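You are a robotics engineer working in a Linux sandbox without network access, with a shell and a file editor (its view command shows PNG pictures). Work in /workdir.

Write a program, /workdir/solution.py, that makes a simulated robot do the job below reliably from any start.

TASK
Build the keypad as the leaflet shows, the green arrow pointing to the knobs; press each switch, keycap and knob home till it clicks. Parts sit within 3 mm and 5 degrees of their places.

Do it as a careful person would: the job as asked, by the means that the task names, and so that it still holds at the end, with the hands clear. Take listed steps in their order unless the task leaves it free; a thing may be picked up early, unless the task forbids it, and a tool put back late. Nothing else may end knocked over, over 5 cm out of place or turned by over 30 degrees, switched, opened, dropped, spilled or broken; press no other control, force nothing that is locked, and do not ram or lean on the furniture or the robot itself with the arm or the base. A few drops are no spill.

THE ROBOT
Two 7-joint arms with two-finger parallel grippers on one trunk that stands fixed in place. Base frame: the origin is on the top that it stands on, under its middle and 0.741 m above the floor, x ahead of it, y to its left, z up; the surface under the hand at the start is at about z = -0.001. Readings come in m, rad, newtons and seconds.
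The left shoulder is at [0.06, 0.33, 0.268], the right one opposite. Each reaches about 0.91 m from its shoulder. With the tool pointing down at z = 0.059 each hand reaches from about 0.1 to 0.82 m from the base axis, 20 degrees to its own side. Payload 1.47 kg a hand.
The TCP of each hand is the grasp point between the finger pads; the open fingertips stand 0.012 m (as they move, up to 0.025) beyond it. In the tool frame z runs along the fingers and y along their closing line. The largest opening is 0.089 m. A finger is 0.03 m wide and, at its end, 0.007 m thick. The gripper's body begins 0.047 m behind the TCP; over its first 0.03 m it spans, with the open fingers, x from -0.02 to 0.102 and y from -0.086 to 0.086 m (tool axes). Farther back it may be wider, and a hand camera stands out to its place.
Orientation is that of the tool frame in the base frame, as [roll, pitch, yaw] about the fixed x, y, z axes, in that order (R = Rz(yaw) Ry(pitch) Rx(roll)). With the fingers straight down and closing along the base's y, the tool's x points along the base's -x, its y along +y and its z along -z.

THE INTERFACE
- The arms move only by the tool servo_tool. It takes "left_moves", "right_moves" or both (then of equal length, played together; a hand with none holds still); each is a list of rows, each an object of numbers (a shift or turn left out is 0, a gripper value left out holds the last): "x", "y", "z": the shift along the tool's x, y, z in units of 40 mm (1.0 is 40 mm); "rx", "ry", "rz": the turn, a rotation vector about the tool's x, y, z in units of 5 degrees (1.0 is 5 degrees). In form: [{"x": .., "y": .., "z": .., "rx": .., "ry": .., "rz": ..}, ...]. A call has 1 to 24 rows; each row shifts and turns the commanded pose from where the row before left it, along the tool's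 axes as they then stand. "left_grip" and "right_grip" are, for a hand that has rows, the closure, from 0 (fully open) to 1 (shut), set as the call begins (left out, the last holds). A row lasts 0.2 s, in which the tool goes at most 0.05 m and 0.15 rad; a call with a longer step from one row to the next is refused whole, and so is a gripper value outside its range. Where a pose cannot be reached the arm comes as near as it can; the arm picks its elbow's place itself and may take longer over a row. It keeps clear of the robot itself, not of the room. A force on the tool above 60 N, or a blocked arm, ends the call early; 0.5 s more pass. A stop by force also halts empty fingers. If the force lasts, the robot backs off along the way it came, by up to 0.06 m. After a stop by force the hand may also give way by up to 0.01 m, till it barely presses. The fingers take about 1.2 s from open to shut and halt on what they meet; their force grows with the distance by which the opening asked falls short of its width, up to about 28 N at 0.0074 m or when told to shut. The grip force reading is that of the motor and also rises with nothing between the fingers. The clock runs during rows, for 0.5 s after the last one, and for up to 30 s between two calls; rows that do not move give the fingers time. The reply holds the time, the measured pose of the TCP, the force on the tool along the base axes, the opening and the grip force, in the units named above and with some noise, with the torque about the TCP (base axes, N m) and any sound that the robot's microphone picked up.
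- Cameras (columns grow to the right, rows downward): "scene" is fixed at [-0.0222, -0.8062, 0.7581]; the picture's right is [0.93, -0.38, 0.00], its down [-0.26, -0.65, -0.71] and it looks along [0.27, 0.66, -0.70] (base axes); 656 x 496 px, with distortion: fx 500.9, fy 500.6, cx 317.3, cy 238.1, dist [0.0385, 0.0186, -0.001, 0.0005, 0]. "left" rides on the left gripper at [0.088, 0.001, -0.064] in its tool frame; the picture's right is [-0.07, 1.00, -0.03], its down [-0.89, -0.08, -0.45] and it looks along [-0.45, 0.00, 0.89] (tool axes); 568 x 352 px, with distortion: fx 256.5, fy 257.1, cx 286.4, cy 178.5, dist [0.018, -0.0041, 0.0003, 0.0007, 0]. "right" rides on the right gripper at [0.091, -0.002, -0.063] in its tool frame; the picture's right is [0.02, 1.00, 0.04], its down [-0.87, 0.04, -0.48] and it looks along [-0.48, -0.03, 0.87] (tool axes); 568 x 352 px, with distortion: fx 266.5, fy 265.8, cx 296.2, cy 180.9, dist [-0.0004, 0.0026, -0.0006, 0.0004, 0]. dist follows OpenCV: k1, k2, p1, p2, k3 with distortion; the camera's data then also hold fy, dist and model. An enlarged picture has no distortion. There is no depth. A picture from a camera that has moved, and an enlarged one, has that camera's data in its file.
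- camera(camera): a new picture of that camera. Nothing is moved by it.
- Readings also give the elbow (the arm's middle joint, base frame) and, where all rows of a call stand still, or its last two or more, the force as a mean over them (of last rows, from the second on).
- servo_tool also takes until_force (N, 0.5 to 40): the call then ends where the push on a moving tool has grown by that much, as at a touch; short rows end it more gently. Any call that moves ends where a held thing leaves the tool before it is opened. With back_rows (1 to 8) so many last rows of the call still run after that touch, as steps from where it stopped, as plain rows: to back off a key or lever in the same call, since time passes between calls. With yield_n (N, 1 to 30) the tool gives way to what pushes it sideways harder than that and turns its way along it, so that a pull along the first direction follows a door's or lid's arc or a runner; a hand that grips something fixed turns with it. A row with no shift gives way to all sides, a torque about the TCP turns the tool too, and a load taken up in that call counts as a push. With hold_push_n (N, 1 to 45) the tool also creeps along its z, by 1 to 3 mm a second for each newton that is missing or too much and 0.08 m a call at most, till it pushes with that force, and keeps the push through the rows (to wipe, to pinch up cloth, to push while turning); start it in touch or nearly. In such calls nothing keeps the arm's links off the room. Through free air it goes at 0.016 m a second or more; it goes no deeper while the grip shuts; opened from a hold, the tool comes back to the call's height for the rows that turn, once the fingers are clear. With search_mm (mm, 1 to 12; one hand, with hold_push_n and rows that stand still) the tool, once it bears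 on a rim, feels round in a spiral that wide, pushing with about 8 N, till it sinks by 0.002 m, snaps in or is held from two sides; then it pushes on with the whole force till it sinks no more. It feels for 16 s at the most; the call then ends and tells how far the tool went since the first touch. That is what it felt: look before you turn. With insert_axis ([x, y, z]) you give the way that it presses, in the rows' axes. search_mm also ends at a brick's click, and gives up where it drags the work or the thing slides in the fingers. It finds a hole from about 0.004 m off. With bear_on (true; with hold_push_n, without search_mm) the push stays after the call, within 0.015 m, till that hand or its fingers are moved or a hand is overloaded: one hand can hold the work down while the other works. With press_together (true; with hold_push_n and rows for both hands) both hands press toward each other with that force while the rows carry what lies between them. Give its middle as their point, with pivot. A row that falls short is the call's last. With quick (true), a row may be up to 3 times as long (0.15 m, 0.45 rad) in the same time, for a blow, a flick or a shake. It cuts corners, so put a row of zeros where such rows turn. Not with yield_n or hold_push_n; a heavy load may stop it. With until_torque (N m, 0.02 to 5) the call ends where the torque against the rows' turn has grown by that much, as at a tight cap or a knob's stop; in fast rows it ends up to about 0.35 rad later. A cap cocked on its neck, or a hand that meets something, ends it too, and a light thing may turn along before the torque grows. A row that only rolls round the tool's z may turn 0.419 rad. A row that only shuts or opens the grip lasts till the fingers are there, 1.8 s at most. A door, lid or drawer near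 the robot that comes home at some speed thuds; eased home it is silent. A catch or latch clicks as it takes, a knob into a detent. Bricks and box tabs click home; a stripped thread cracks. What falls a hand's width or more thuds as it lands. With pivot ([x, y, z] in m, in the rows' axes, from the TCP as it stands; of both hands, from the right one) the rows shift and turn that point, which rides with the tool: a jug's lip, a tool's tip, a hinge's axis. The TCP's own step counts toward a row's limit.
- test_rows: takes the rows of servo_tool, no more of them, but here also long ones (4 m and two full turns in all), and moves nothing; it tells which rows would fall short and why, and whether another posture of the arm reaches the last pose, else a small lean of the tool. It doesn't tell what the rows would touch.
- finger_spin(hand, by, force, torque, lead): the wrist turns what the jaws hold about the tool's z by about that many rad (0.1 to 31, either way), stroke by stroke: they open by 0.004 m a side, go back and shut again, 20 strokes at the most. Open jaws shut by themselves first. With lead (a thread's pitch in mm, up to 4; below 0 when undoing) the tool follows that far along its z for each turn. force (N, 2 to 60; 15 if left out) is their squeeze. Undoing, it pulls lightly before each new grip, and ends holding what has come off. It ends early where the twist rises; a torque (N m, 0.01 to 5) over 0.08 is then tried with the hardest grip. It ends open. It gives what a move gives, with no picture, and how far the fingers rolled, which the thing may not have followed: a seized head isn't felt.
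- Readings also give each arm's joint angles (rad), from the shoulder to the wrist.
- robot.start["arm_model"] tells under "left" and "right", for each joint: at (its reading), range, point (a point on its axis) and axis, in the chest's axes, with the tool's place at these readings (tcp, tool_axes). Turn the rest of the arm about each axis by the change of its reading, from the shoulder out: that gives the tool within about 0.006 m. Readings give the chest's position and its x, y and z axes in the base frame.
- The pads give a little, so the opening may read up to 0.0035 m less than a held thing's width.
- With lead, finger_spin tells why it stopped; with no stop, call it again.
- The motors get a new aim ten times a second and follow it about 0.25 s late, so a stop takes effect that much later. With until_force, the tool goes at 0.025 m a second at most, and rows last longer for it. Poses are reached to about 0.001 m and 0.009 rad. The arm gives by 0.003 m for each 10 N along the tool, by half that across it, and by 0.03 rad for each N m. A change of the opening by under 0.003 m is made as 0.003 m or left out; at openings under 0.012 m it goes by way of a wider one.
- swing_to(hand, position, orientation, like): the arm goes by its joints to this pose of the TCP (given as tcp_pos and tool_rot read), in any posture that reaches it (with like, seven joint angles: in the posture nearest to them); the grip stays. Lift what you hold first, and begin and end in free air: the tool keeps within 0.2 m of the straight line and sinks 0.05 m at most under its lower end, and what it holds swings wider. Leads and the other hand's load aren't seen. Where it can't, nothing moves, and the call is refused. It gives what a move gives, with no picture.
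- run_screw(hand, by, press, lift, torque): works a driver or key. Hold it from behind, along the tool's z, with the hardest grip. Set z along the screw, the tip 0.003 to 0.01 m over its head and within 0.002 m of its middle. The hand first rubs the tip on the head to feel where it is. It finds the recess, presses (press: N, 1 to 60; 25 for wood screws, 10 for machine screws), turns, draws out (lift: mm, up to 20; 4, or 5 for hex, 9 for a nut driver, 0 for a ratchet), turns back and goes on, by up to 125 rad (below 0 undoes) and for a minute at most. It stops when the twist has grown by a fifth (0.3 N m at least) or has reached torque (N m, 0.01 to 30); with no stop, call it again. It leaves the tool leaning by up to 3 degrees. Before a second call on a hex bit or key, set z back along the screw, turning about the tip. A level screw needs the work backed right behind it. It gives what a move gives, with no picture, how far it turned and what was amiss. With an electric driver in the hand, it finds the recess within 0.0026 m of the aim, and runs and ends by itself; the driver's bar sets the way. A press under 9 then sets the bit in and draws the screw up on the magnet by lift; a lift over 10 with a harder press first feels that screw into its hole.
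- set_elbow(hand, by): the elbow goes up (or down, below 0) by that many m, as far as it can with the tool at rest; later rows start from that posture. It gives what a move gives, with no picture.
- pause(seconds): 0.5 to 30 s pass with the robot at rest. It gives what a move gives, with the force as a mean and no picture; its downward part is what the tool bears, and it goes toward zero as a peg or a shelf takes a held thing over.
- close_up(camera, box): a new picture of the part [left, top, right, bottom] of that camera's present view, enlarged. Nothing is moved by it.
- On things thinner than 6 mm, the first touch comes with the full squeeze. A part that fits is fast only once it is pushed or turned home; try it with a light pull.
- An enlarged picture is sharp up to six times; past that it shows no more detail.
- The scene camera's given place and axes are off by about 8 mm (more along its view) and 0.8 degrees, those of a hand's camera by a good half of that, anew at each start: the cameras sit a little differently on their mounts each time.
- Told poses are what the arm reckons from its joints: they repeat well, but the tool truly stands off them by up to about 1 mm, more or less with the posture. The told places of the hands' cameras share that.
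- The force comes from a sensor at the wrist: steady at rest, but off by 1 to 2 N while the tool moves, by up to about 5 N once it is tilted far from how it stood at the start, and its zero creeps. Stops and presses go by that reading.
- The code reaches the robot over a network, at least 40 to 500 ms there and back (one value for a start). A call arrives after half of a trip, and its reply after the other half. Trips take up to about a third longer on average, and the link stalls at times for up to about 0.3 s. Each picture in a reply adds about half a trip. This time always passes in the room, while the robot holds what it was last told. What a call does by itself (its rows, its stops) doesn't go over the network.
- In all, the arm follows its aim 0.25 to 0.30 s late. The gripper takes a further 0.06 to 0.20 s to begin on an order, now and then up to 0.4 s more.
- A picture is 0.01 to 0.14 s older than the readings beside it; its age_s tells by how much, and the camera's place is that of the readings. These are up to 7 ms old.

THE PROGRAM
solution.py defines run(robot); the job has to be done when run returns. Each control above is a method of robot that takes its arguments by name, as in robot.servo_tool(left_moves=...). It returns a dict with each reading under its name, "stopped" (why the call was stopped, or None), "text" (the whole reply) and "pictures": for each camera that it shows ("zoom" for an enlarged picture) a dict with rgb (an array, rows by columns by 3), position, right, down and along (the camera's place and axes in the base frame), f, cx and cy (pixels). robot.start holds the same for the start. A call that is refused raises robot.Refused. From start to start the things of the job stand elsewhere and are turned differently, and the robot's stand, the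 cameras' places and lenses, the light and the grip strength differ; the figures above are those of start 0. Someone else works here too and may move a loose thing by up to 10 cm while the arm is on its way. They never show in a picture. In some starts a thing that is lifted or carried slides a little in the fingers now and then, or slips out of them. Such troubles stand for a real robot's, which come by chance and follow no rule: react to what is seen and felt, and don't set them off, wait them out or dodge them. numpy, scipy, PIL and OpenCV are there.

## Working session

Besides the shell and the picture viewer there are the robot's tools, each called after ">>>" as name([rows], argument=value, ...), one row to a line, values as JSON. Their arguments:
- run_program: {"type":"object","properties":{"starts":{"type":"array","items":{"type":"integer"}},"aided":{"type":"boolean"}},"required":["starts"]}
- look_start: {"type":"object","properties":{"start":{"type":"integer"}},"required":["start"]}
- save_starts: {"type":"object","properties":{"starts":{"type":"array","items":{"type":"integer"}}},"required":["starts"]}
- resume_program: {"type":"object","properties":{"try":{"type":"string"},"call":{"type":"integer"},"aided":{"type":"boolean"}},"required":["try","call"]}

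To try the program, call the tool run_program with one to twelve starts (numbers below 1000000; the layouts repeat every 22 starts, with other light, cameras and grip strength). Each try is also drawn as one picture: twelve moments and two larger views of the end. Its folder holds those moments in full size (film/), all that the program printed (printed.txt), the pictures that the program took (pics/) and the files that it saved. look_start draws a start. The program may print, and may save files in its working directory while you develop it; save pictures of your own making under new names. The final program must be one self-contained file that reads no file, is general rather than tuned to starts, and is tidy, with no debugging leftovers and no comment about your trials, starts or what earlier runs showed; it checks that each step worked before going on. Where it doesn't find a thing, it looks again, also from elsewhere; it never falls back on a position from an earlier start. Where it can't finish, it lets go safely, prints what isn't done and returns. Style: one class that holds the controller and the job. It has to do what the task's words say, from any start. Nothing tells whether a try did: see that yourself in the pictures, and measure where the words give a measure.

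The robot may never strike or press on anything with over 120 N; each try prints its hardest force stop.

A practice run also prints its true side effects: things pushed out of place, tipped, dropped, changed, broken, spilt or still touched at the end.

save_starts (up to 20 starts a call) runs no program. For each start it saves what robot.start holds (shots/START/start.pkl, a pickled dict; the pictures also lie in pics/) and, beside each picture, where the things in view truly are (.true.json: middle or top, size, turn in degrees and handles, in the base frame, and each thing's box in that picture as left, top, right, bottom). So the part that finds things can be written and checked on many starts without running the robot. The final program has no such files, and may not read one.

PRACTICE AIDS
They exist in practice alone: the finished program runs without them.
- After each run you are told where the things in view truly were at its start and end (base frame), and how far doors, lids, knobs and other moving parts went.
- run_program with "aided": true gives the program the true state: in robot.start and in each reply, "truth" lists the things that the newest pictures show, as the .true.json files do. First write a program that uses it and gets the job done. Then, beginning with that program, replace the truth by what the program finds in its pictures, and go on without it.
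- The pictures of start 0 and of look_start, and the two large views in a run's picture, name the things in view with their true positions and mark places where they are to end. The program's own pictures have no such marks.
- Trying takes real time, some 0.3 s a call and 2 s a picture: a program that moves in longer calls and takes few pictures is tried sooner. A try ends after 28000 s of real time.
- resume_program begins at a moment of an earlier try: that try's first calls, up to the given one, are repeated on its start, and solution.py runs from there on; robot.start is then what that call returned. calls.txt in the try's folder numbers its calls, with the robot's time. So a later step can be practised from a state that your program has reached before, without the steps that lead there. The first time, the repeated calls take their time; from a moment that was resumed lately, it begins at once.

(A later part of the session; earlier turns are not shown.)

```bash
cd /workdir && cat src/g_job.py; echo ------; cat dev/phys.py; echo -----; cat dev/spy.py; echo -----; cat dev/lib.py; cat dev/lg.sh
```

```text
    # ------------------------------------------------------------ the case

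    def spot_case(self, view, span=8 * MM):
        """The case in this view, looked for first where it last was; or None."""
        rough = view.camera not in self.plate
        z = self.plate.get(view.camera, self.table + CASE_HEIGHT * self.scale)
        case = self.case and fit_case(view, body("plate", lifted(self.case.place, z), turn("z", yaw_of(self.case)), self.scale),
                                      self.stacks, span, rough)
        if not case or case.likeness < 0.62:
            case = find_case(view, z, self.scale, self.stacks, rough)
            if case.likeness < 0.62 or case.seen < 5:
                return None
        self.case = case
        return case

    def seek_case(self, first_views=()):
        if not any(self.spot_case(view) for view in itertools.chain(first_views, self.survey())):
            raise Setback("the case is nowhere to be seen")

    def sight_case(self, hand):
        """Looks at the empty sockets from all the sides that the hand can reach, high and low by turns."""
        sightings = []
        bearing = np.arctan2(*(self.case.place - SHOULDER[hand])[1::-1])
        rolls = np.radians([-150, -90, -30, 30, 90, 150]) * (-1 if wrap(self.pose(hand)[3] - bearing) > 0 else 1)
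        for yaw in bearing + rolls:
            height, back = ((0.075, 0.03), (0.14, 0.0))[len(sightings) % 3 == 1]
            middle = in_room(self.case, lifted(SOCKETS.mean(0), 0)) - back * heading(yaw)
            poses = np.array([pose_at(middle + side * heading(yaw + np.pi / 2), self.table + height + lift, yaw)
                              for lift in (0, 0.05) for side in (0, -0.04, 0.04)])
            if not self.travel(hand, poses[np.argmin(self.pose_costs(hand, poses) + 0.1 * np.arange(6))], opening=0.0):
                continue
            view, before = self.look(hand), self.case
            case = self.spot_case(view, 20 * MM)
            if not case or norm((case.place - before.place)[:2]) > 30 * MM:
                raise Setback("the case is not where it was")
            holes = [seated(case, seat, "hole") for seat in range(len(SOCKETS))]
            sightings.append((case, match_edges(view, holes, 0.7 * MM, 1.5 * MM)))
        if len(sightings) < 3:
            raise Setback(f"the {hand} hand can't get round the case")
        return sightings

    def calibrate(self, hand):
        """Measures the hand's camera on the case, by sight and by a light touch on the plate."""
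        sightings = self.sight_case(hand)
        _, case, disagreement = fit_mount(sightings)
        if disagreement > 0.6 * MM:
            raise Setback("the views of the case disagree")
        poses = np.array([pose_at(in_room(case, (x, 0, 0)), case.place[2], yaw_of(case) + yaw)
                          for x in (0.0, 0.03, -0.05) for yaw in np.arange(8) * np.pi / 4])
        for pose in poses[np.argsort(self.pose_costs(hand, poses) + 0.1 * abs(wrap(poses[:, 3] - self.pose(hand)[3])))[:8]]:
            if self.travel(hand, self.above(pose), pose):
                self.move(hand, raised(pose, 0.016), rest=1)
                touched = self.feel(hand, raised(pose, -0.014), 1.5 * MM)
                if touched:
                    self.lower(hand, raised(self.pose(hand), -2 * MM), 3.0, 0.7 * MM)
                height = self.pose(hand)[2]
                self.rise(hand)
                if touched:
                    self.mount[hand], self.case, _ = fit_mount(sightings, height)
                    self.plate[hand], self.scale = height, self.case.scale
                    self.table = np.mean(list(self.plate.values())) - CASE_HEIGHT * self.scale
                    return
        raise Setback(f"the {hand} hand did not touch the plate")

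    # ------------------------------------------------------------ touching

    def above(self, pose):
        return np.r_[pose[:2], self.table + TRAVEL_HEIGHT, pose[3:]]

    def rise(self, hand):
        self.move(hand, self.above(self.pose(hand)), step=0.02, rest=2)

    def set_opening(self, hand, opening):
        self.move(hand, pose_of(*self.aim[hand]), rest=1, opening=opening)

    def feel(self, hand, goal, step=5 * MM):
        """Goes straight to a pose, but stops at a touch. Returns whether it did."""
        start = pose_of(*self.aim[hand])
        start[3] = goal[3] - wrap(goal[3] - start[3])
        poses = steps_along([start, goal], step, 0.05)
        return any(self.servo(hand, part, until_force=4.0) for part in np.array_split(poses, -(-len(poses) // 24)))

    def lower(self, hand, goal, force, step=1.5 * MM, unloaded=None):
        """Sinks step by step toward a pose, steering by the measured one, till it is there, a part clicks
        or the push reaches this force. Returns the push."""
        unloaded = self.push(hand) if unloaded is None else unloaded
        clicks = self.clicks
        for _ in range(40):
            error = goal - self.pose(hand)
            if error[2] > -0.3 * MM or self.clicks > clicks or self.push(hand) - unloaded >= force:
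                break
            aim = pose_of(*self.aim[hand]) + (*0.8 * error[:2], max(error[2], -step), *0.5 * wrap(error[3:]))
            self.servo(hand, [aim])
        return self.push(hand) - unloaded

    # ------------------------------------------------------------ the loose parts

    def missing(self):
        """The kinds of the parts that are neither fitted nor known to lie somewhere."""
        known = [part.kind for part in self.parts + list(filter(None, self.held.values()))]
        return Counter(NEEDED) - Counter(known + [kind for stack in self.stacks for kind in stack])

    def take_stock(self, view, dismissed):
        """Adds the parts that this view shows. Spots that turn out to be something else are added to dismissed."""
        spots = small_things(view, self.table + 8 * MM)
        zoom = None
        for spot in spots[self.sight(view, spots)]:
            if (not self.missing() or (abs(on_body(self.case, spot)[:2]) < CASE_HALF + 8 * MM).all()
                    or hidden(view.position, spot[None], [body("case", self.case.place, self.case.axes, self.scale)])[0]
                    or any(norm(spot - middle_of(part)) < 20 * MM for part in self.parts)
                    or sum(norm(spot - known) < 10 * MM for known in dismissed) > 1):
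                continue
            if not zoom or not in_picture(zoom, project(zoom, spot + lifted(SQUARE, 0) * 18 * MM)).all():
                zoom = self.look(view.camera, spot, 0.035)
            part = max((find_part(zoom, kind, lifted(spot, self.table), self.scale, 14 * MM) for kind in self.missing()),
                       key=lambda part: part.likeness)
            if part.likeness > 0.66 and all(norm(part.place - known.place) > 12 * MM for known in self.parts):
                self.parts.append(part)
            else:
                dismissed.append(spot)

    def seek_parts(self):
        dismissed = []
        for view in self.survey(self.plate):
            self.take_stock(view, dismissed)
            if not self.missing():
                return

    def pick(self, hand, part, pose):
        """Takes the part, over which the hand hovers, with the fingertips at this pose."""
        view = self.look(hand, middle_of(part), 0.022)
        seen = find_part(view, part.kind, part.place, self.scale, 8 * MM)
        self.parts = [known for known in self.parts if known is not part]
        if seen.likeness < 0.6:
            raise Setback(f"the {part.kind} is not where it was")
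        pose = pose + (*(seen.place - part.place), wrap(yaw_of(seen) - yaw_of(part), symmetry(part.kind)), 0)
        if self.feel(hand, raised(pose, 2 * MM)):
            raise Setback(f"something is in the way of the {part.kind}")
        self.lower(hand, pose, 3.0, 2.5 * MM)
        self.set_opening(hand, 0.0)
        tcp, axes = self.frame(hand)
        square = wrap(self.pose(hand)[3] - yaw_of(seen), min(symmetry(part.kind), np.pi / 2))
        gripped = moved(seen, axes[:, 1] * ((tcp - seen.place) @ axes[:, 1]), turn("z", square))
        freedom = np.array([np.r_[unit(seen.place - view.position) * MM, 0, 0, 0], np.r_[axes[:, 1] * MM, 0, 0, 0],
                            np.r_[0, 0, 0, UP * 0.02]])
        (gripped,), _ = refine([self.look(hand, middle_of(gripped), 0.018)], [gripped], freedom)
        self.hold(hand, gripped)
        self.rise(hand)

    def hold(self, hand, part):
        tcp, axes = self.frame(hand)
        self.held[hand] = moved(part, -tcp, axes.T, tcp)

    def carried(self, hand):
        tcp, axes = self.frame(hand)
        return moved(self.held[hand], tcp, axes, np.zeros(3))

    def pose_for(self, hand, place, yaw):
        """The upright pose that brings the foot of the held part to a place."""
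        (tcp,), (axes,) = tool_frames(pose_at((0, 0), 0, yaw))
        return np.r_[place - tcp - axes @ self.held[hand].place, yaw, 0]
------
def run(robot):
    r=Spy(robot); j=r.job=KeypadJob(r)
    j.read_leaflet(); log('leaflet',j.leaflet.origin,j.colours,j.white)
    j.seek_case([j.first_views[h] for h in HANDS])
    for h in HANDS: j.calibrate(h)
    j.seek_parts(); log('PARTS',[_b(p) for p in j.parts],j.missing())
    plan=[(k,'switch',g,(0,0)) for k,g in enumerate((3.5,3.5,9,9,9,9,5.5))]+[(k,c,2,o) for k,(c,o) in enumerate(zip(j.colours,((0,0),(0,0),(.6,0),(0,1),(1.4,0),(0,2),(-2.5,0))))]+[(7,'knob',4,(0,0)),(8,'knob',4,(1.2,0))]
    for seat,kind,g,off in plan:
      try:
        log('STEP',seat,kind,g,off); opts=[]
        for part in j.parts:
            if part.kind!=kind: continue
            for h in HANDS:
                for k in range(4):
                    p=pose_at(part.place,j.table+g*MM,yaw_of(part)+k*np.pi/2)
                    opts.append((j.pose_costs(h,np.array([p,j.above(p)])).max()+norm(part.place-SHOULDER[h])+.05*abs(wrap(p[3]-j.pose(h)[3])),h,part,p))
        for c,h,part,p in sorted(opts,key=lambda o:o[0])[:8]:
            if j.travel(h,j.above(p),p,opening=.028 if kind=='knob' else .024): break
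        else: log('NOPICK'); continue
        j.pick(h,part,p); log('HELD',_b(j.held[h]),j.gap(h))
        tgt=lambda y:j.pose_for(h,seated(j.case,seat,kind).place+j.case.axes@lifted(off,0)*MM,yaw_of(j.case)+y)
        for y in sorted((0,np.pi),key=lambda y:j.pose_costs(h,tgt(y))[0]+.05*abs(wrap(tgt(y)[3]-j.pose(h)[3]))):
            if j.travel(h,j.above(tgt(y)),tgt(y)): break
        else: log('NOPLACE'); return
        j.spot_case(j.look(h)); goal=tgt(y); up={'switch':.011,'knob':.014}.get(kind,.011)
        j.feel(h,raised(goal,up+.003)); j.lower(h,raised(goal,up),3); j.move(h,pose_of(*j.aim[h]),rest=1)
        b=j.carried(h); v=j.look(h,middle_of(b),.018); ax=j.frame(h)[1]
        (b2,),m=refine([v],[b],np.array([np.r_[ax[:,0]*.002,0,0,0],np.r_[ax[:,1]*.0005,0,0,0],np.r_[ax[:,2]*.002,0,0,0],np.r_[0,0,0,ax[:,1]*.05],np.r_[0,0,0,ax[:,0]*.02]]))
        log('INHAND',((b2.place-b.place)@ax*1000).round(2),np.degrees(Rotation.from_matrix(b2.axes@b.axes.T).as_rotvec()@ax).round(1),'like %.2f %.2f'%(likeness(v,b),likeness(v,b2)))
        v=j.look(h); v.blinds=v.blinds+[b]; fit_case(v,j.case,j.stacks,.003,False)
        log('GOAL',(goal[:3]*1000).round(2)); f0=j.push(h); n=j.clicks
        j.lower(h,raised(goal,-.006),8 if kind=='switch' and g<6 else 30,1*MM); log('RESULT click',j.clicks-n,'foot over plate %.2f'%(on_body(j.case,j.carried(h).place)[2]*1000))
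        j.move(h,j.pose(h)); j.set_opening(h,j.gap(h)+.007); j.held[h]=None; j.rise(h); j.stacks[seat].append(kind)
        sp=seated(j.case,seat,kind)
        if j.clicks==n:
            j.look(h,middle_of(sp),.025); j.spot_case(j.look(h)); sp=seated(j.case,seat,kind)
            if kind=='switch':
                j.set_opening(h,0); top=pose_at(sp.place,2*middle_of(sp)[2]-sp.place[2],goal[3]); j.feel(h,raised(top,.006)); j.lower(h,raised(top,-.006),30,1*MM)
                log('RESULT2 click',j.clicks-n,'top over plate %.2f'%(on_body(j.case,j.pose(h)[:3])[2]*1000)); j.rise(h)
        v=j.look(h,middle_of(sp),.025); j.spot_case(j.look(h)); sp=seated(j.case,seat,kind)
        q=find_part(v,kind,sp.place,j.scale,.006); log('SEEN',((q.place-sp.place)@j.frame(h)[1]*1000).round(2))
      except Setback as e:
        log('SETBACK',e); j.rise(h)
-----

# ---- development wrapper: logs calls, keeps pictures
import pickle, time, traceback
np.set_printoptions(suppress=True,linewidth=250,precision=4)
LOG=open('log.txt','w')
def log(*a): print(*a,file=LOG,flush=True)
class Spy:
    def __init__(s,r): s.r=r; s.start=r.start; s.Refused=r.Refused; s.n=0; s.truth=r.start.get('truth'); s.f=open('pics.pkl','wb'); s.tag=''; s.st=dict(r.start); s.job=None
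    def __getattr__(s,name):
        def call(**kw):
            o=getattr(s.r,name)(**kw); s.n+=1
            if o.get('truth'): s.truth=o['truth']
            who='/'.join(f.name for f in traceback.extract_stack()[-5:-1] if f.name not in('servo','move','look','wrapped','<genexpr>'))
            if name=='test_rows':
                if 'every row' not in o['text']: log(s.n,'test',who,o['text'][:230])
            elif name in('close_up','camera'):
                p=dict(list(o['pictures'].values())[0]); p['rgb']=cv2.imencode('.jpg',p['rgb'],[1,97,cv2.IMWRITE_JPEG_SAMPLING_FACTOR,cv2.IMWRITE_JPEG_SAMPLING_FACTOR_444])[1]; j=s.job
                pickle.dump(dict(p,n=s.n,camera=kw['camera'],tag=s.tag,who=who,truth=o.get('truth'),white=j.white,mount=j.mount[kw['camera']],table=j.table,scale=j.scale,case=j.case and (j.case.place,j.case.axes),gap=j.gap(kw['camera']) if kw['camera']!='scene' else 0,held=(lambda b:b and (b.kind,b.place,b.axes))(j.held.get(kw['camera'])),frame=j.frame(kw['camera']) if kw['camera']!='scene' else None,stacks=j.stacks),s.f); s.f.flush()
                log(s.n,'pic',who,s.tag)
            else:
                s.st.update(o); h=kw.get('hand') or ('left' if 'left_moves' in kw else 'right')
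                extra=[l[:200] for l in o['text'].split('\n') if not l.startswith(('clock','left_','right_','chest','hardest','stops so')) and 'joints allow' not in l]
                extra=['TOUCH' if 'as much as was asked' in l else l for l in extra]
                p=pose_of(np.array(o[h+'_tcp_pos']),Rotation.from_euler('xyz',o[h+'_tool_rot']).as_matrix())
                log(s.n,'mv',who,h[0],'t',o['clock'],np.r_[p[:3]*1000,np.degrees(p[3:])].round(1).tolist(),'F',o[h+'_force'],'gap',o[h+'_finger_gap'],*extra,'| q',o[h+'_joint angles'])
            return o
        return call

def _wrap(name,fmt):
    f=globals()[name]
    def wrapped(*a,**k):
        o=f(*a,**k); t=fmt(o,*a)
        if t: log('  #',name,t)
        return o
    globals()[name]=wrapped
def _b(b): return '%s %s yaw %.1f'%(b.kind,(b.place*1000).round(2).tolist(),np.degrees(yaw_of(b)))
_wrap('find_part',lambda o,*a:o.likeness>.45 and _b(o)+' like %.2f'%o.likeness)
_wrap('fit_case',lambda o,*a:_b(o)+' like %.2f seen %d'%(o.likeness,o.seen))
_wrap('fit_mount',lambda o,*a:'%s %s s %.4f dis %.2f n %d'%((o[0]*1000).round(2).tolist(),_b(o[1]),o[1].scale,o[2]*1000,len(a[0])))
-----
import glob, sys, pickle, json, os, time
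sys.path.insert(0,'/workdir/dev'); from mont import mont
exec(compile(''.join(open(_f).read() for _f in sorted(glob.glob('/workdir/src/*.py'))),'/workdir/solution.py','exec'))
np.set_printoptions(suppress=True,linewidth=200,precision=3)
def shot(i): return pickle.load(open(f'/workdir/shots/{i}/start.pkl','rb'))
def truth(i):
    out=[]
    for f in glob.glob(f'/workdir/shots/{i%22}/pics/*.true.json')+glob.glob(f'/workdir/shots/{i%22}/extra*.json'):
        for t in json.load(open(f))['things']:
            if not any(t['centre']==o['centre'] for o in out): out.append(t)
    return out
def pics(run):
    f=open(glob.glob(f'/workdir/runs/{run}/pics.pkl')[0],'rb'); out=[]
    while True:
        try: p=pickle.load(f)
        except EOFError: return out
        p['rgb']=cv2.imdecode(p['rgb'],1); out.append(p)
def save(name,im): cv2.imwrite(f'/workdir/view/{name}.png',np.ascontiguousarray(np.clip(im,0,255).astype(np.uint8)[...,::-1]))
def vw(p,mount=None):
    t=make_view(p,p.get('camera') or p.get('hand')); t.rgb=(t.rgb/p.get('white',1)).astype('f4')
    v=remounted(t,p['mount'] if mount is None else mount); v.told=t
    if p.get('frame') is not None: v.blinds=t.blinds=fingers(*p['frame'],p.get('gap',.03))
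    return v
def draw(v,things,zoom=2,gain=1.3,crop=None,blinds=(),spacing=.6e-3,text=None):
    im=cv2.resize(np.clip(v.rgb*gain,0,255).astype('u1'),None,fx=zoom,fy=zoom,interpolation=cv2.INTER_CUBIC)
    if things:
        m=match_edges(v,things,.5e-3,spacing); s=support(m)
        for u,k in zip(project(v,m.points),s): cv2.circle(im,tuple((((u+.5)*zoom-.5)*16).round().astype(int).tolist()),12,(0,255,0) if k>.5 else (255,0,0),-1,cv2.LINE_AA,4)
    if crop:
        c=(project(v,in_room(things[0],(0,0,.008)))*zoom).astype(int) if things else np.array(im.shape[1::-1])//2; im=cv2.getRectSubPix(im,(crop,crop),tuple(map(float,c)))
    if text: cv2.putText(im,text,(3,14),0,.45,(255,255,0),1)
    return im
#!/bin/bash
# usage: lg.sh run from_regex to_regex
sed -n "/$2/,/$3/p" runs/$1/log.txt | cut -d'|' -f1 | sed -e 's#<module>/##; s#run/##g; s#, # #g; s# mv # #' | cut -c1-${4:-150}
```

View /workdir/start0/pics/000_scene.png

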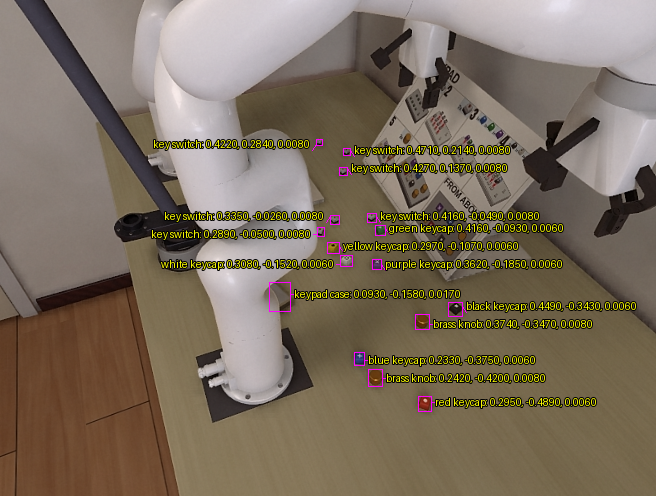

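```bash
cd /workdir && ls runs/010_start13 runs/010_start13/film; grep -n "PARTS\|STEP\|RESULT\|NOP\|SETBACK\|INHAND\|SEEN" runs/010_start13/log.txt | cut -c1-1200; cat dev/t_seat.py; cat dev/stick.py
```

```text
runs/010_start13:
calls.txt
film
film.png
log.txt
pics
pics.pkl
printed.txt
solution.py

runs/010_start13/film:
00_0s.png
01_40s.png
02_79s.png
03_116s.png
04_172s.png
05_240s.png
06_368s.png
07_508s.png
08_661s.png
09_774s.png
10_907s.png
11_1052s.png
120:PARTS ['red [366.31, -323.82, -5.53] yaw 60.9', 'knob [297.37, -288.05, -5.53] yaw 4.2', 'black [304.42, -368.76, -5.53] yaw 78.4', 'blue [364.95, -283.84, -5.53] yaw 4.4', 'yellow [262.7, -268.71, -5.53] yaw 5.0', 'purple [431.54, -445.66, -5.53] yaw 12.9', 'green [220.68, -503.3, -5.53] yaw 56.8', 'knob [138.96, -379.09, -5.53] yaw 5.4', 'switch [185.61, -188.45, -5.53] yaw 52.5', 'white [111.55, -210.47, -5.53] yaw 47.2', 'switch [492.34, 115.11, -5.53] yaw 68.9', 'switch [450.16, 79.11, -5.53] yaw 52.1', 'switch [187.48, 58.68, -5.53] yaw 84.2', 'switch [162.73, 8.28, -5.53] yaw 35.9', 'switch [495.39, 221.28, -5.53] yaw 63.7', 'switch [408.94, 264.23, -5.53] yaw 73.2'] Counter()
121:STEP 0 switch 3.5 (0, 0)
138:INHAND [ 0.67 -0.35 -0.01] [0.  1.4 0. ] like 0.31 0.89
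153:RESULT click 0 foot over plate -2.30
170:RESULT2 click 1 top over plate 10.68
176:SEEN [-0.62  0.39 -0.  ]
177:STEP 1 switch 3.5 (0, 0)
193:INHAND [ 0.43 -0.38 -0.39] [0.2 0.8 0. ] like 0.48 0.82
209:RESULT click 0 foot over plate -2.45
224:RESULT2 click 1 top over plate 10.57
230:SEEN [-0.58  0.4  -0.  ]
231:STEP 2 switch 9 (0, 0)
248:INHAND [ 0.69 -0.02 -0.56] [0.3 1.5 0. ] like 0.82 0.89
269:RESULT click 1 foot over plate -7.19
277:SEEN [-0.55  0.4  -0.  ]
278:STEP 3 switch 9 (0, 0)
294:INHAND [ 0.81 -0.6  -0.83] [0.6 1.2 0. ] like 0.34 0.86
311:RESULT click 1 foot over plate -7.13
319:SEEN [-0.57  0.01 -0.  ]
320:STEP 4 switch 9 (0, 0)
336:INHAND [ 0.71 -0.64 -0.2 ] [0.7 1.3 0. ] like 0.47 0.87
355:RESULT click 1 foot over plate -6.59
363:SEEN [-0.74 -0.05  0.  ]
364:STEP 5 switch 9 (0, 0)
379:INHAND [ 1.34 -0.66 -1.22] [0.4 0.5 0. ] like 0.52 0.89
409:RESULT click 0 foot over plate -1.57
432:RESULT2 click 1 top over plate 9.28
438:SEEN [-1.11 -0.3  -0.  ]
439:STEP 6 switch 5.5 (0, 0)
468:INHAND [ 0.33 -0.05  0.41] [ 0.7  1.6 -0. ] like 0.60 0.86
486:RESULT click 0 foot over plate -4.14
523:RESULT2 click 0 top over plate 14.78
532:SEEN [ 3.15 -0.58  0.03]
533:STEP 0 black 2 (0, 0)
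557:INHAND [ 0.28 -0.19 -0.41] [0.3 0.7 0. ] like 0.49 0.70
580:RESULT click 0 foot over plate 8.33
591:SEEN [-4.33 -4.1  -0.02]
592:STEP 1 green 2 (0, 0)
610:INHAND [ 0.44 -0.29 -0.31] [0.3 0.8 0. ] like 0.83 0.99
627:RESULT click 1 foot over plate 4.64
635:SEEN [-2.34 -0.17  0.  ]
636:STEP 2 white 2 (0.6, 0)
642:SETBACK the left hand was short of its aim
644:STEP 3 yellow 2 (0, 1)
667:INHAND [ 0.73  0.07 -0.56] [-0.1 -0.3  0. ] like 0.98 0.98
698:RESULT click 0 foot over plate 10.24
716:SEEN [-4.19  2.3   0.02]
717:STEP 4 purple 2 (1.4, 0)
740:INHAND [ 0.93  0.27 -0.59] [ 0.4 -0.1 -0. ] like 0.53 0.93
762:RESULT click 0 foot over plate 12.01
781:SEEN [-3.41 -0.92 -0.02]
782:STEP 5 blue 2 (0, 2)
803:INHAND [ 0.98  0.14 -0.51] [ 0.3  0.7 -0. ] like 0.78 0.99
826:RESULT click 0 foot over plate 7.96
844:SEEN [ 8.13 -1.66 -0.02]
845:STEP 6 red 2 (-2.5, 0)
867:INHAND [ 0.33 -0.46 -0.12] [0.3 1.1 0. ] like 0.65 0.97
888:RESULT click 0 foot over plate 12.97
906:SEEN [-0.71  1.72  0.  ]
907:STEP 7 knob 4 (0, 0)
929:INHAND [ 0.61 -0.23 -0.38] [ 0. -0. -0.] like 0.80 0.99
957:RESULT click 1 foot over plate 0.60
969:SEEN [ 1.25 -0.76 -0.  ]
970:STEP 8 knob 4 (1.2, 0)
971:NOPICK
exec(open('dev/lib.py').read())
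P=pics('010_start13'); M={}; Z={'left':.0175,'right':.0178}; S=.931
for h in HANDS:
    sg=[]
    for p in P:
        if p['who'].endswith('sight_case') and p['camera']==h:
            v=vw(p); c=fit_case(v,body('plate',(.34,-.14,.018),turn('z',np.radians(124.7)),S),p['stacks'],.02,True)
            sg.append((c,match_edges(v,[seated(c,k,'hole') for k in range(7)],.0007,.0015)))
    M[h],c,d=fit_mount(sg,Z[h],S); print(M[h]*1000,c.place*1000,d)
ims=[]
for p in P:
    if p['who'].endswith('run') and not p['held'] and p['n']<513 or p['n']>742:
        h=p['camera']; v=vw(p,M[h]); c=body('plate',lifted(p['case'][0],Z[h]),turn('z',yaw_of(Item(axes=p['case'][1]))),S)
        if p['f']>400: z=v; continue
        c=fit_case(v,c,[s if len(s)==1 else [] for s in p['stacks']],.008,False); out=[]
        for b in assembly(c,p['stacks'])[1:]:
            if b.kind in TINTS and in_picture(z,project(z,middle_of(b)),100):
                A=p['frame'][1]; (q,),m=refine([z],[b],np.array([[0,0,.002,0,0,0],np.r_[A[:,1]*.001,0,0,0]]),(2,1.5,1,.5,.3)); out+=[b.kind,on_body(c,q.place)[2].round(5)*1000,'y %.2f'%((q.place-b.place)@A[:,1]*1000),'%.2f'%likeness(z,q)]
        print(p['n'],h,'%.2f'%fit_case(v,c,p['stacks'],.008,False).likeness,*out)
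        if 355<p['n']<362 or 510<p['n']<514: ims.append(draw(v,assembly(c,p['stacks']),zoom=2.5,spacing=.0012)[:620,350:1150])
save('a',mont(ims,2))
def run(robot):
    r=Spy(robot); j=r.job=KeypadJob(r); h='right'
    j.read_leaflet(); g=pose_at((.34,-.17),.08,np.radians(-56)); assert j.travel(h,g)
    U=np.array([1e-3,1e-3,1e-3,np.pi/180,np.pi/180])
    def err(t): return ((j.pose(h)-t)/U)
    def fm(e): return '(%.1f %.1f %.1f|%.1f %.1f)'%tuple(e)
    for ax in(0,1,2):
        o=[]
        for k in range(1,11):
            t=g+np.eye(5)[ax]*U*2.3*k; j.servo(h,[t]); o.append(fm(err(t)))
        log('EXP steps',ax,*o); j.servo(h,[g])
    for d in((2,2,2,1,1),(-2,-2,2,-1,-1)):
        o=[]
        for k in range(8):
            a=g+U*(.2,.2,.2,.1,.1)*k; j.servo(h,[a+U*d,a+U*d,a]); o.append(fm(err(g)))
        log('EXP diag',*o)
    o=[]
    for k in range(8):
        a=g+U*(.2,.2,.2,.1,.1)*k; (tcp,),(ax,)=tool_frames(a)
        j.readings.update(r.swing_to(hand=h,position=tcp.tolist(),orientation=Rotation.from_matrix(ax).as_euler('xyz').tolist(),like=j.readings[h+'_joint angles'])); o.append(fm(err(g))); j.aim[h]=tcp,ax
    log('EXP swing',*o)
    for opt in({},{'until_force':10.},{'yield_n':10.},{'quick':True}):
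        o=[]; j.servo(h,[g])
        for k in range(1,9):
            a=g+U*(.25,0,0,0,0)*k; j.servo(h,[a],**opt); o.append(fm(err(g)))
        log('EXP small',opt,*o)
```

```bash
cd /workdir && sed -n '231,277p;533,635p' runs/010_start13/log.txt | cut -d'|' -f1 | sed -e 's#<module>/##; s#run/##g; s#, # #g; s# mv # #' | cut -c1-130
```

```text
STEP 2 switch 9 (0 0)
191 travel l t 282.0 [407.5 264.0 63.7 -17.1 -0.1] F [0.7 -0.1 -1.2] gap 0.024 
192 pic pick 
  # find_part switch [408.69 264.32 -5.53] yaw 73.2 like 0.94
193 pick/feel l t 286.3 [407.9 263.6 2.5 -17.1 -0.1] F [0.3 0.3 -1.0] gap 0.024 
194 pick/set_opening l t 288.3 [408.0 263.5 2.5 -16.9 -0.0] F [0.5 0.0 -1.2] gap 0.0128 
195 pic pick 
196 pick/rise l t 291.1 [406.7 262.3 63.7 -16.9 -0.0] F [1.0 -0.2 -1.2] gap 0.0128 
HELD switch [0.39 -0.16 32.57] yaw -90.3 0.0128
198 travel l t 295.3 [320.3 -150.4 63.8 -55.4 0.2] F [0.8 0.2 -0.9] gap 0.0128 
199 pic _run_code/run 
  # fit_case plate [340.68 -140.36 17.5] yaw 124.6 like 0.68 seen 9
200 feel l t 298.4 [320.6 -150.4 30.9 -55.4 0.2] F [1.0 0.1 -0.9] gap 0.0128 
201 lower l t 299.7 [321.7 -149.4 31.4 -55.4 0.2] F [0.8 0.3 -1.1] gap 0.0128 
202 lower l t 300.9 [321.9 -149.2 29.7 -55.4 0.2] F [0.3 0.0 -1.1] gap 0.0128 
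203 run l t 302.3 [321.9 -149.3 29.8 -55.4 0.2] F [0.5 0.1 -1.0] gap 0.0128 
204 pic _run_code/run 
INHAND [ 0.69 -0.02 -0.56] [0.3 1.5 0. ] like 0.82 0.89
205 pic _run_code/run 
  # fit_case plate [340.54 -140.42 17.5] yaw 124.5 like 0.64 seen 9
GOAL [ 321.74 -149.11   19.36]
206 lower l t 304.8 [321.0 -149.1 28.9 -55.4 -0.1] F [0.7 0.0 -0.7] gap 0.0128 
207 lower l t 306.1 [321.3 -149.1 27.4 -55.4 -0.1] F [0.9 0.1 -0.9] gap 0.0128 
208 lower l t 307.3 [322.2 -148.7 27.0 -55.4 -0.1] F [0.5 0.3 -0.9] gap 0.0128 
209 lower l t 308.6 [322.1 -148.7 25.5 -55.4 -0.1] F [0.6 0.3 -0.9] gap 0.0128 
210 lower l t 309.8 [321.8 -149.8 24.7 -55.5 0.2] F [0.5 0.1 -0.1] gap 0.0128 
211 lower l t 310.9 [320.9 -148.3 23.6 -55.4 0.2] F [0.7 0.0 -0.9] gap 0.0128 
212 lower l t 312.1 [321.8 -149.1 23.7 -55.4 0.2] F [-0.6 0.7 1.7] gap 0.0128 
213 lower l t 313.3 [321.7 -149.0 23.5 -55.4 -0.0] F [-2.6 2.4 4.3] gap 0.0128 
214 lower l t 314.6 [321.6 -149.1 23.5 -55.4 -0.1] F [-3.6 3.3 6.8] gap 0.0128 
215 lower l t 315.7 [321.6 -149.1 23.5 -55.4 -0.1] F [-4.3 4.1 9.0] gap 0.0128 
216 lower l t 317.0 [321.6 -149.1 23.4 -55.4 -0.1] F [-5.0 4.9 11.0] gap 0.0128 
217 lower l t 318.1 [321.6 -149.1 23.4 -55.4 -0.1] F [-5.6 5.8 12.9] gap 0.0128 
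218 lower l t 319.4 [321.6 -149.0 23.4 -55.4 -0.1] F [-6.8 6.7 15.2] gap 0.0128 
219 lower l t 320.6 [321.5 -149.0 23.3 -55.4 -0.1] F [-6.7 6.4 14.9] gap 0.0128 
220 lower l t 321.8 [321.3 -148.8 23.0 -55.4 -0.1] F [-7.6 7.5 17.0] gap 0.0128 
221 lower l t 323.0 [321.3 -148.9 23.0 -55.4 -0.2] F [-10.1 9.5 20.2] gap 0.0128 
222 lower l t 324.2 [321.6 -149.5 18.9 -55.4 -0.2] F [-7.3 7.0 14.0] gap 0.0128 heard: snap 
RESULT click 1 foot over plate -7.19
223 run l t 325.5 [321.6 -149.5 18.9 -55.4 0.1] F [0.1 2.3 4.1] gap 0.0132 
224 set_opening l t 327.6 [321.6 -149.5 18.9 -55.4 0.0] F [0.8 0.0 -0.6] gap 0.02 
225 rise l t 329.6 [320.1 -150.2 64.5 -55.4 0.1] F [0.3 -0.1 -1.3] gap 0.02 
226 pic _run_code/run 
227 pic _run_code/run 
  # fit_case plate [341.5 -140.97 17.5] yaw 124.7 like 0.67 seen 9
  # find_part switch [322.29 -149.77 11.29] yaw 34.7 like 0.87
SEEN [-0.55  0.4  -0.  ]
STEP 0 black 2 (0 0)
433 travel r t 619.4 [303.2 -369.0 67.2 -101.5 0.3] F [-0.1 -0.6 -0.2] gap 0.024 
434 pic pick 
  # find_part black [304.82 -368.51 -5.53] yaw 78.3 like 0.92
435 pick/feel r t 623.8 [303.5 -369.2 -1.3 -102.0 0.3] F [-0.1 -0.3 -0.3] gap 0.024 
436 pick/lower r t 625.2 [304.6 -368.4 -3.8 -101.7 0.1] F [-0.1 0.0 0.6] gap 0.024 
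437 pick/set_opening r t 627.2 [304.6 -368.4 -3.7 -101.7 0.1] F [0.4 -0.5 0.2] gap 0.0168 
438 pic pick 
439 pick/rise r t 630.1 [303.5 -368.8 66.7 -101.7 0.1] F [0.1 -0.5 -0.3] gap 0.0168 
HELD black [-0.25 0.18 26.78] yaw -179.5 0.0168
441 travel/make_room l t 633.1 [387.6 134.6 98.2 -29.7 0.6] F [0.6 -0.3 -1.7] gap 0.0 
443 travel r t 636.5 [349.0 -191.5 66.4 -55.9 -0.2] F [0.0 -0.4 -1.1] gap 0.0168 
444 pic _run_code/run 
  # fit_case plate [342.54 -145.94 17.8] yaw 124.4 like 0.60 seen 8
  # fit_case plate [346.72 -148.03 17.8] yaw -57.9 like 0.37 seen 9
  # fit_case plate [342.53 -145.94 17.8] yaw 124.4 like 0.60 seen 8
  # fit_case plate [374.88 -188.39 17.8] yaw -54.7 like 0.35 seen 9
  # fit_case plate [369.83 -185.12 17.8] yaw 125.3 like 0.35 seen 9
445 feel r t 640.3 [349.1 -192.0 36.4 -55.9 -0.2] F [0.4 -0.6 0.0] gap 0.0168 
446 lower r t 641.5 [349.0 -191.8 34.9 -55.9 -0.2] F [0.1 -0.5 -0.1] gap 0.0168 
447 lower r t 642.7 [350.5 -191.5 33.9 -55.9 0.2] F [-0.1 -0.4 -0.5] gap 0.0168 
448 lower r t 644.0 [350.1 -191.5 32.8 -55.9 0.2] F [0.0 -0.1 -0.1] gap 0.0168 
449 run r t 645.4 [350.1 -191.5 32.8 -55.9 0.2] F [-0.1 -0.3 -0.1] gap 0.0168 
450 pic _run_code/run 
INHAND [ 0.28 -0.19 -0.41] [0.3 0.7 0. ] like 0.49 0.70
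451 pic _run_code/run 
  # fit_case plate [342.33 -145.49 17.5] yaw 124.4 like 0.57 seen 7
GOAL [ 349.87 -191.62   22.56]
452 lower r t 648.1 [349.9 -191.4 32.6 -55.5 -0.0] F [0.5 -0.3 0.6] gap 0.0168 
453 lower r t 649.3 [349.8 -191.7 31.2 -55.6 -0.0] F [0.2 -0.5 0.1] gap 0.0168 
454 lower r t 650.5 [349.7 -191.6 30.0 -55.6 -0.0] F [-0.1 -0.5 -0.4] gap 0.0168 
455 lower r t 651.7 [349.7 -192.0 29.0 -55.6 -0.0] F [-0.2 -0.1 -0.3] gap 0.0168 
456 lower r t 652.9 [349.5 -191.7 27.9 -56.1 -0.0] F [0.0 -0.6 0.1] gap 0.0168 
457 lower r t 654.1 [349.9 -191.6 27.5 -55.6 0.1] F [-0.7 -0.9 2.1] gap 0.0168 
458 lower r t 655.5 [349.9 -191.6 27.5 -55.6 0.1] F [-0.8 -0.8 3.1] gap 0.0168 
459 lower r t 656.6 [349.9 -191.5 27.5 -56.1 0.1] F [-2.0 -1.8 5.9] gap 0.0168 
460 lower r t 657.9 [350.0 -191.5 27.5 -56.1 0.1] F [-3.1 -2.0 8.6] gap 0.0168 
461 lower r t 659.1 [350.2 -191.3 27.6 -55.7 -0.2] F [-4.1 -2.6 11.9] gap 0.0168 
462 lower r t 660.3 [350.2 -191.4 27.6 -55.7 -0.2] F [-2.8 -1.9 13.0] gap 0.0168 
463 lower r t 661.4 [350.3 -191.4 27.6 -55.7 -0.2] F [-3.9 -2.4 15.8] gap 0.0168 
464 lower r t 662.6 [350.4 -191.4 27.5 -55.7 0.3] F [-5.2 -2.6 18.3] gap 0.0168 
465 lower r t 663.8 [350.4 -191.4 27.5 -55.7 0.2] F [-6.2 -1.2 20.4] gap 0.0168 
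466 lower r t 665.0 [350.5 -191.4 27.6 -55.7 -0.3] F [-5.4 -2.5 22.5] gap 0.0168 
467 lower r t 666.1 [350.5 -191.4 27.5 -55.8 0.2] F [-4.3 -3.1 24.1] gap 0.0168 
468 lower r t 667.4 [350.5 -191.3 27.5 -55.8 0.1] F [-5.4 -3.9 27.2] gap 0.0168 
469 lower r t 668.6 [350.6 -191.3 27.5 -55.8 0.0] F [-6.4 -2.1 29.3] gap 0.0168 
470 lower r t 669.8 [350.7 -191.3 27.5 -55.8 0.1] F [-5.6 -3.2 31.2] gap 0.0168 
RESULT click 0 foot over plate 8.33
471 run r t 671.1 [349.8 -191.8 27.7 -55.7 -0.1] F [0.3 0.1 0.9] gap 0.0168 
472 set_opening r t 672.7 [350.1 -192.3 27.7 -55.8 0.1] F [-0.3 -0.6 0.1] gap 0.0244 
473 rise r t 674.5 [349.3 -192.8 66.6 -55.8 0.1] F [-0.4 -0.7 -0.4] gap 0.0244 
474 pic _run_code/run 
475 pic _run_code/run 
  # fit_case plate [342.5 -145.56 17.8] yaw 124.4 like 0.65 seen 9
476 pic _run_code/run 
477 pic _run_code/run 
  # fit_case plate [342.53 -145.52 17.8] yaw 124.4 like 0.64 seen 9
  # find_part black [352.13 -188.33 20.58] yaw 22.5 like 0.47
SEEN [-4.33 -4.1  -0.02]
STEP 1 green 2 (0 0)
479 travel r t 681.5 [219.0 -503.2 67.0 -33.3 0.0] F [0.7 -0.6 -0.2] gap 0.0244 
480 pic pick 
  # find_part green [219.71 -503.83 -5.53] yaw 57.0 like 0.96
481 pick/feel r t 686.1 [217.9 -504.9 -1.0 -33.3 -0.1] F [0.2 -0.1 -0.1] gap 0.0244 
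482 pick/lower r t 687.4 [219.8 -503.5 -3.6 -32.8 -0.1] F [-0.2 -0.3 -0.5] gap 0.0244 
483 pick/set_opening r t 689.3 [219.7 -503.6 -3.6 -32.8 0.0] F [-0.1 -0.4 -0.1] gap 0.0168 
484 pic pick 
485 pick/rise r t 692.1 [218.7 -504.1 66.5 -32.8 0.0] F [-0.2 -0.5 -0.3] gap 0.0168 
HELD green [-0.19 0.16 27.0] yaw -89.7 0.0168
487 travel r t 696.0 [336.6 -174.9 65.3 -55.6 -0.0] F [-0.1 -0.9 -0.8] gap 0.0168 
488 pic _run_code/run 
  # fit_case plate [342.45 -145.38 17.8] yaw 124.4 like 0.63 seen 9
489 feel r t 699.0 [336.8 -175.4 36.4 -55.7 0.0] F [-0.2 -0.2 -0.1] gap 0.0168 
490 lower r t 700.3 [337.9 -174.6 35.0 -55.7 0.0] F [-0.3 -0.2 -0.3] gap 0.0168 
491 lower r t 701.5 [336.9 -174.1 33.9 -55.6 0.0] F [-0.2 -0.8 -0.2] gap 0.0168 
492 run r t 703.0 [337.1 -174.1 34.1 -55.7 0.0] F [-0.2 -0.4 -0.1] gap 0.0168 
493 pic _run_code/run 
INHAND [ 0.44 -0.29 -0.31] [0.3 0.8 0. ] like 0.83 0.99
494 pic _run_code/run 
  # fit_case plate [342.43 -145.39 17.8] yaw 124.4 like 0.57 seen 8
GOAL [ 337.68 -174.26   23.08]
495 lower r t 705.7 [338.2 -174.3 32.9 -55.7 0.0] F [0.1 -0.4 -0.2] gap 0.0168 
496 lower r t 706.9 [336.7 -174.2 31.8 -55.7 0.0] F [-0.1 0.2 -0.4] gap 0.0168 
497 lower r t 708.1 [338.3 -174.4 30.9 -55.7 0.0] F [-0.1 0.1 -0.1] gap 0.0168 
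498 lower r t 709.4 [338.3 -174.4 29.8 -55.7 0.0] F [-0.2 -0.1 -0.2] gap 0.0168 
499 lower r t 710.6 [337.0 -174.1 28.8 -55.6 0.0] F [-0.2 -0.7 -0.5] gap 0.0168 
500 lower r t 711.8 [337.8 -174.4 27.6 -55.7 -0.1] F [-0.8 -0.2 -0.3] gap 0.0168 
501 lower r t 713.0 [337.8 -174.6 26.5 -55.7 0.0] F [-0.5 -0.1 -0.2] gap 0.0168 
502 lower r t 714.1 [337.9 -174.3 25.8 -55.7 0.0] F [-0.7 0.2 0.7] gap 0.0168 
503 lower r t 715.5 [337.5 -174.1 25.7 -55.7 0.0] F [0.0 -1.0 2.9] gap 0.0168 
504 lower r t 716.8 [337.8 -174.0 25.6 -55.7 0.0] F [-1.6 -1.4 5.8] gap 0.0168 
505 lower r t 718.0 [337.7 -173.9 25.6 -55.7 0.0] F [-3.0 -2.2 8.7] gap 0.0168 
506 lower r t 719.2 [337.9 -174.0 25.5 -55.1 -0.1] F [-3.2 -0.8 10.6] gap 0.0168 
507 lower r t 720.5 [337.5 -174.3 24.6 -55.6 -0.1] F [-2.0 -1.4 10.7] gap 0.0168 heard: snap 
RESULT click 1 foot over plate 4.64
508 run r t 721.7 [337.6 -174.3 24.6 -55.6 -0.1] F [2.6 0.8 1.7] gap 0.0168 
509 set_opening r t 723.3 [336.1 -175.0 23.4 -55.6 -0.1] F [0.0 -0.5 0.1] gap 0.0244 
510 rise r t 725.4 [335.3 -175.4 65.7 -55.6 -0.1] F [-0.6 -0.1 -0.1] gap 0.0244 
511 pic _run_code/run 
512 pic _run_code/run 
  # fit_case plate [342.8 -146.11 17.8] yaw 124.7 like 0.63 seen 10
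  # find_part green [336.8 -172.92 20.58] yaw 33.7 like 0.88
SEEN [-2.34 -0.17  0.  ]
```

```bash
cd /workdir && grep EXP runs/013_start13/log.txt | cut -c1-400; ls runs/010_start13/pics | head -5; sed -n 1,5p runs/010_start13/calls.txt | cut -c1-300; cat runs/010_start13/printed.txt | head -20
```

```text
EXP steps 0 (0.6 0.3 0.0|-0.0 -0.1) (0.3 0.0 0.0|-0.0 -0.1) (0.4 0.6 0.2|-0.0 -0.1) (-0.2 0.0 -0.3|-0.0 -0.1) (-0.3 -0.1 -0.1|-0.0 -0.1) (-0.3 0.3 -0.2|-0.0 -0.1) (0.7 -0.1 1.0|-0.0 -0.1) (-0.0 0.2 0.1|-0.0 -0.1) (-0.4 0.6 -0.1|-0.0 -0.1) (0.3 -0.2 0.8|-0.0 -0.1)
EXP steps 1 (0.3 0.1 0.1|-0.0 -0.1) (-0.2 -0.1 0.1|-0.0 -0.1) (0.4 -0.5 0.0|-0.0 -0.1) (0.3 0.7 0.2|-0.0 -0.1) (0.3 0.1 0.0|-0.0 -0.1) (0.2 0.5 0.0|-0.0 -0.1) (-0.0 0.1 -0.2|-0.0 -0.1) (0.3 -0.2 0.0|-0.0 -0.1) (-0.1 -0.2 0.0|-0.0 -0.1) (0.4 0.5 0.7|-0.0 -0.1)
EXP steps 2 (0.2 0.0 0.6|-0.0 -0.1) (0.1 -0.4 0.3|-0.0 -0.1) (0.2 0.5 1.0|-0.0 -0.1) (0.2 0.7 0.7|-0.0 -0.1) (0.1 0.6 0.2|-0.0 -0.1) (0.2 0.7 0.0|-0.0 -0.1) (-0.0 0.4 0.6|-0.0 -0.1) (-0.1 0.6 0.3|-0.0 -0.1) (-0.2 0.5 -0.1|-0.0 -0.1) (0.5 0.1 0.7|-0.0 -0.1)
EXP diag (-0.2 0.2 0.0|-0.1 -0.2) (0.5 0.3 0.9|-0.1 0.2) (0.5 0.5 0.9|0.1 0.4) (0.6 0.7 1.2|0.1 0.4) (1.0 0.7 1.1|0.4 0.6) (1.1 0.8 1.2|0.3 0.7) (1.3 0.8 1.3|0.8 0.7) (1.0 1.2 1.8|0.9 0.9)
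EXP diag (-0.2 -0.1 0.1|-0.2 -0.0) (-0.2 -0.2 0.4|-0.2 -0.0) (0.2 0.1 0.5|-0.0 0.1) (0.1 0.4 1.4|-0.0 0.1) (0.4 1.3 0.9|0.5 0.3) (0.4 1.2 1.3|0.5 0.3) (0.5 1.3 1.4|0.5 0.3) (1.7 1.5 1.7|0.5 0.8)
EXP swing (0.3 0.3 -0.2|0.0 0.1) (0.3 0.4 -0.2|0.0 0.1) (0.3 0.4 -0.2|0.0 0.1) (0.2 0.4 1.0|0.0 0.1) (0.5 1.2 0.7|0.5 0.1) (1.4 1.1 0.9|0.5 0.5) (0.9 1.2 0.8|0.5 0.5) (1.0 1.2 0.8|0.5 0.5)
EXP small {} (-0.3 0.3 -0.2|0.0 0.1) (0.6 0.0 -0.4|0.0 0.1) (0.5 0.1 -0.4|0.0 0.1) (0.5 0.1 -0.4|0.0 0.1) (0.5 0.1 -0.4|0.0 0.1) (0.5 0.1 -0.4|0.0 0.1) (1.8 -0.1 -0.3|0.0 0.1) (1.7 -0.1 -0.3|0.0 0.1)
EXP small {'until_force': 10.0} (-0.2 0.4 -0.4|0.0 0.1) (-0.2 0.4 -0.4|0.0 0.1) (0.9 0.2 -0.7|0.0 0.1) (0.9 0.3 -0.7|0.0 0.1) (0.9 0.2 -0.7|0.0 0.1) (0.9 0.2 -0.7|0.0 0.1) (0.9 0.3 -0.7|0.0 0.1) (1.4 -0.1 -0.5|0.0 0.1)
EXP small {'yield_n': 10.0} (-0.3 0.3 -0.5|0.0 0.1) (-0.3 0.3 -0.5|0.0 0.1) (-0.3 0.3 -0.5|0.0 0.1) (-0.3 0.3 -0.5|0.0 0.1) (0.6 0.2 0.6|0.0 0.1) (0.6 0.3 0.6|0.0 0.1) (0.5 0.3 0.5|0.0 0.1) (0.5 0.3 0.6|0.0 0.1)
EXP small {'quick': True} (-0.3 0.3 0.5|0.0 0.1) (-0.3 0.3 0.5|0.0 0.1) (-0.3 0.3 0.5|0.0 0.1) (-0.3 0.3 0.5|0.0 0.1) (-0.0 0.5 0.4|0.0 0.1) (-0.0 0.5 0.4|0.0 0.1) (0.9 0.2 0.4|0.0 0.1) (0.9 0.3 0.4|0.0 0.1)
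000_left.json
000_left.png
000_right.json
000_right.png
000_scene.json
1 0.3 s close_up
2 1.1 s close_up
3 1.8 s close_up
4 3.8 s test_rows
5 8.2 s servo_tool
```

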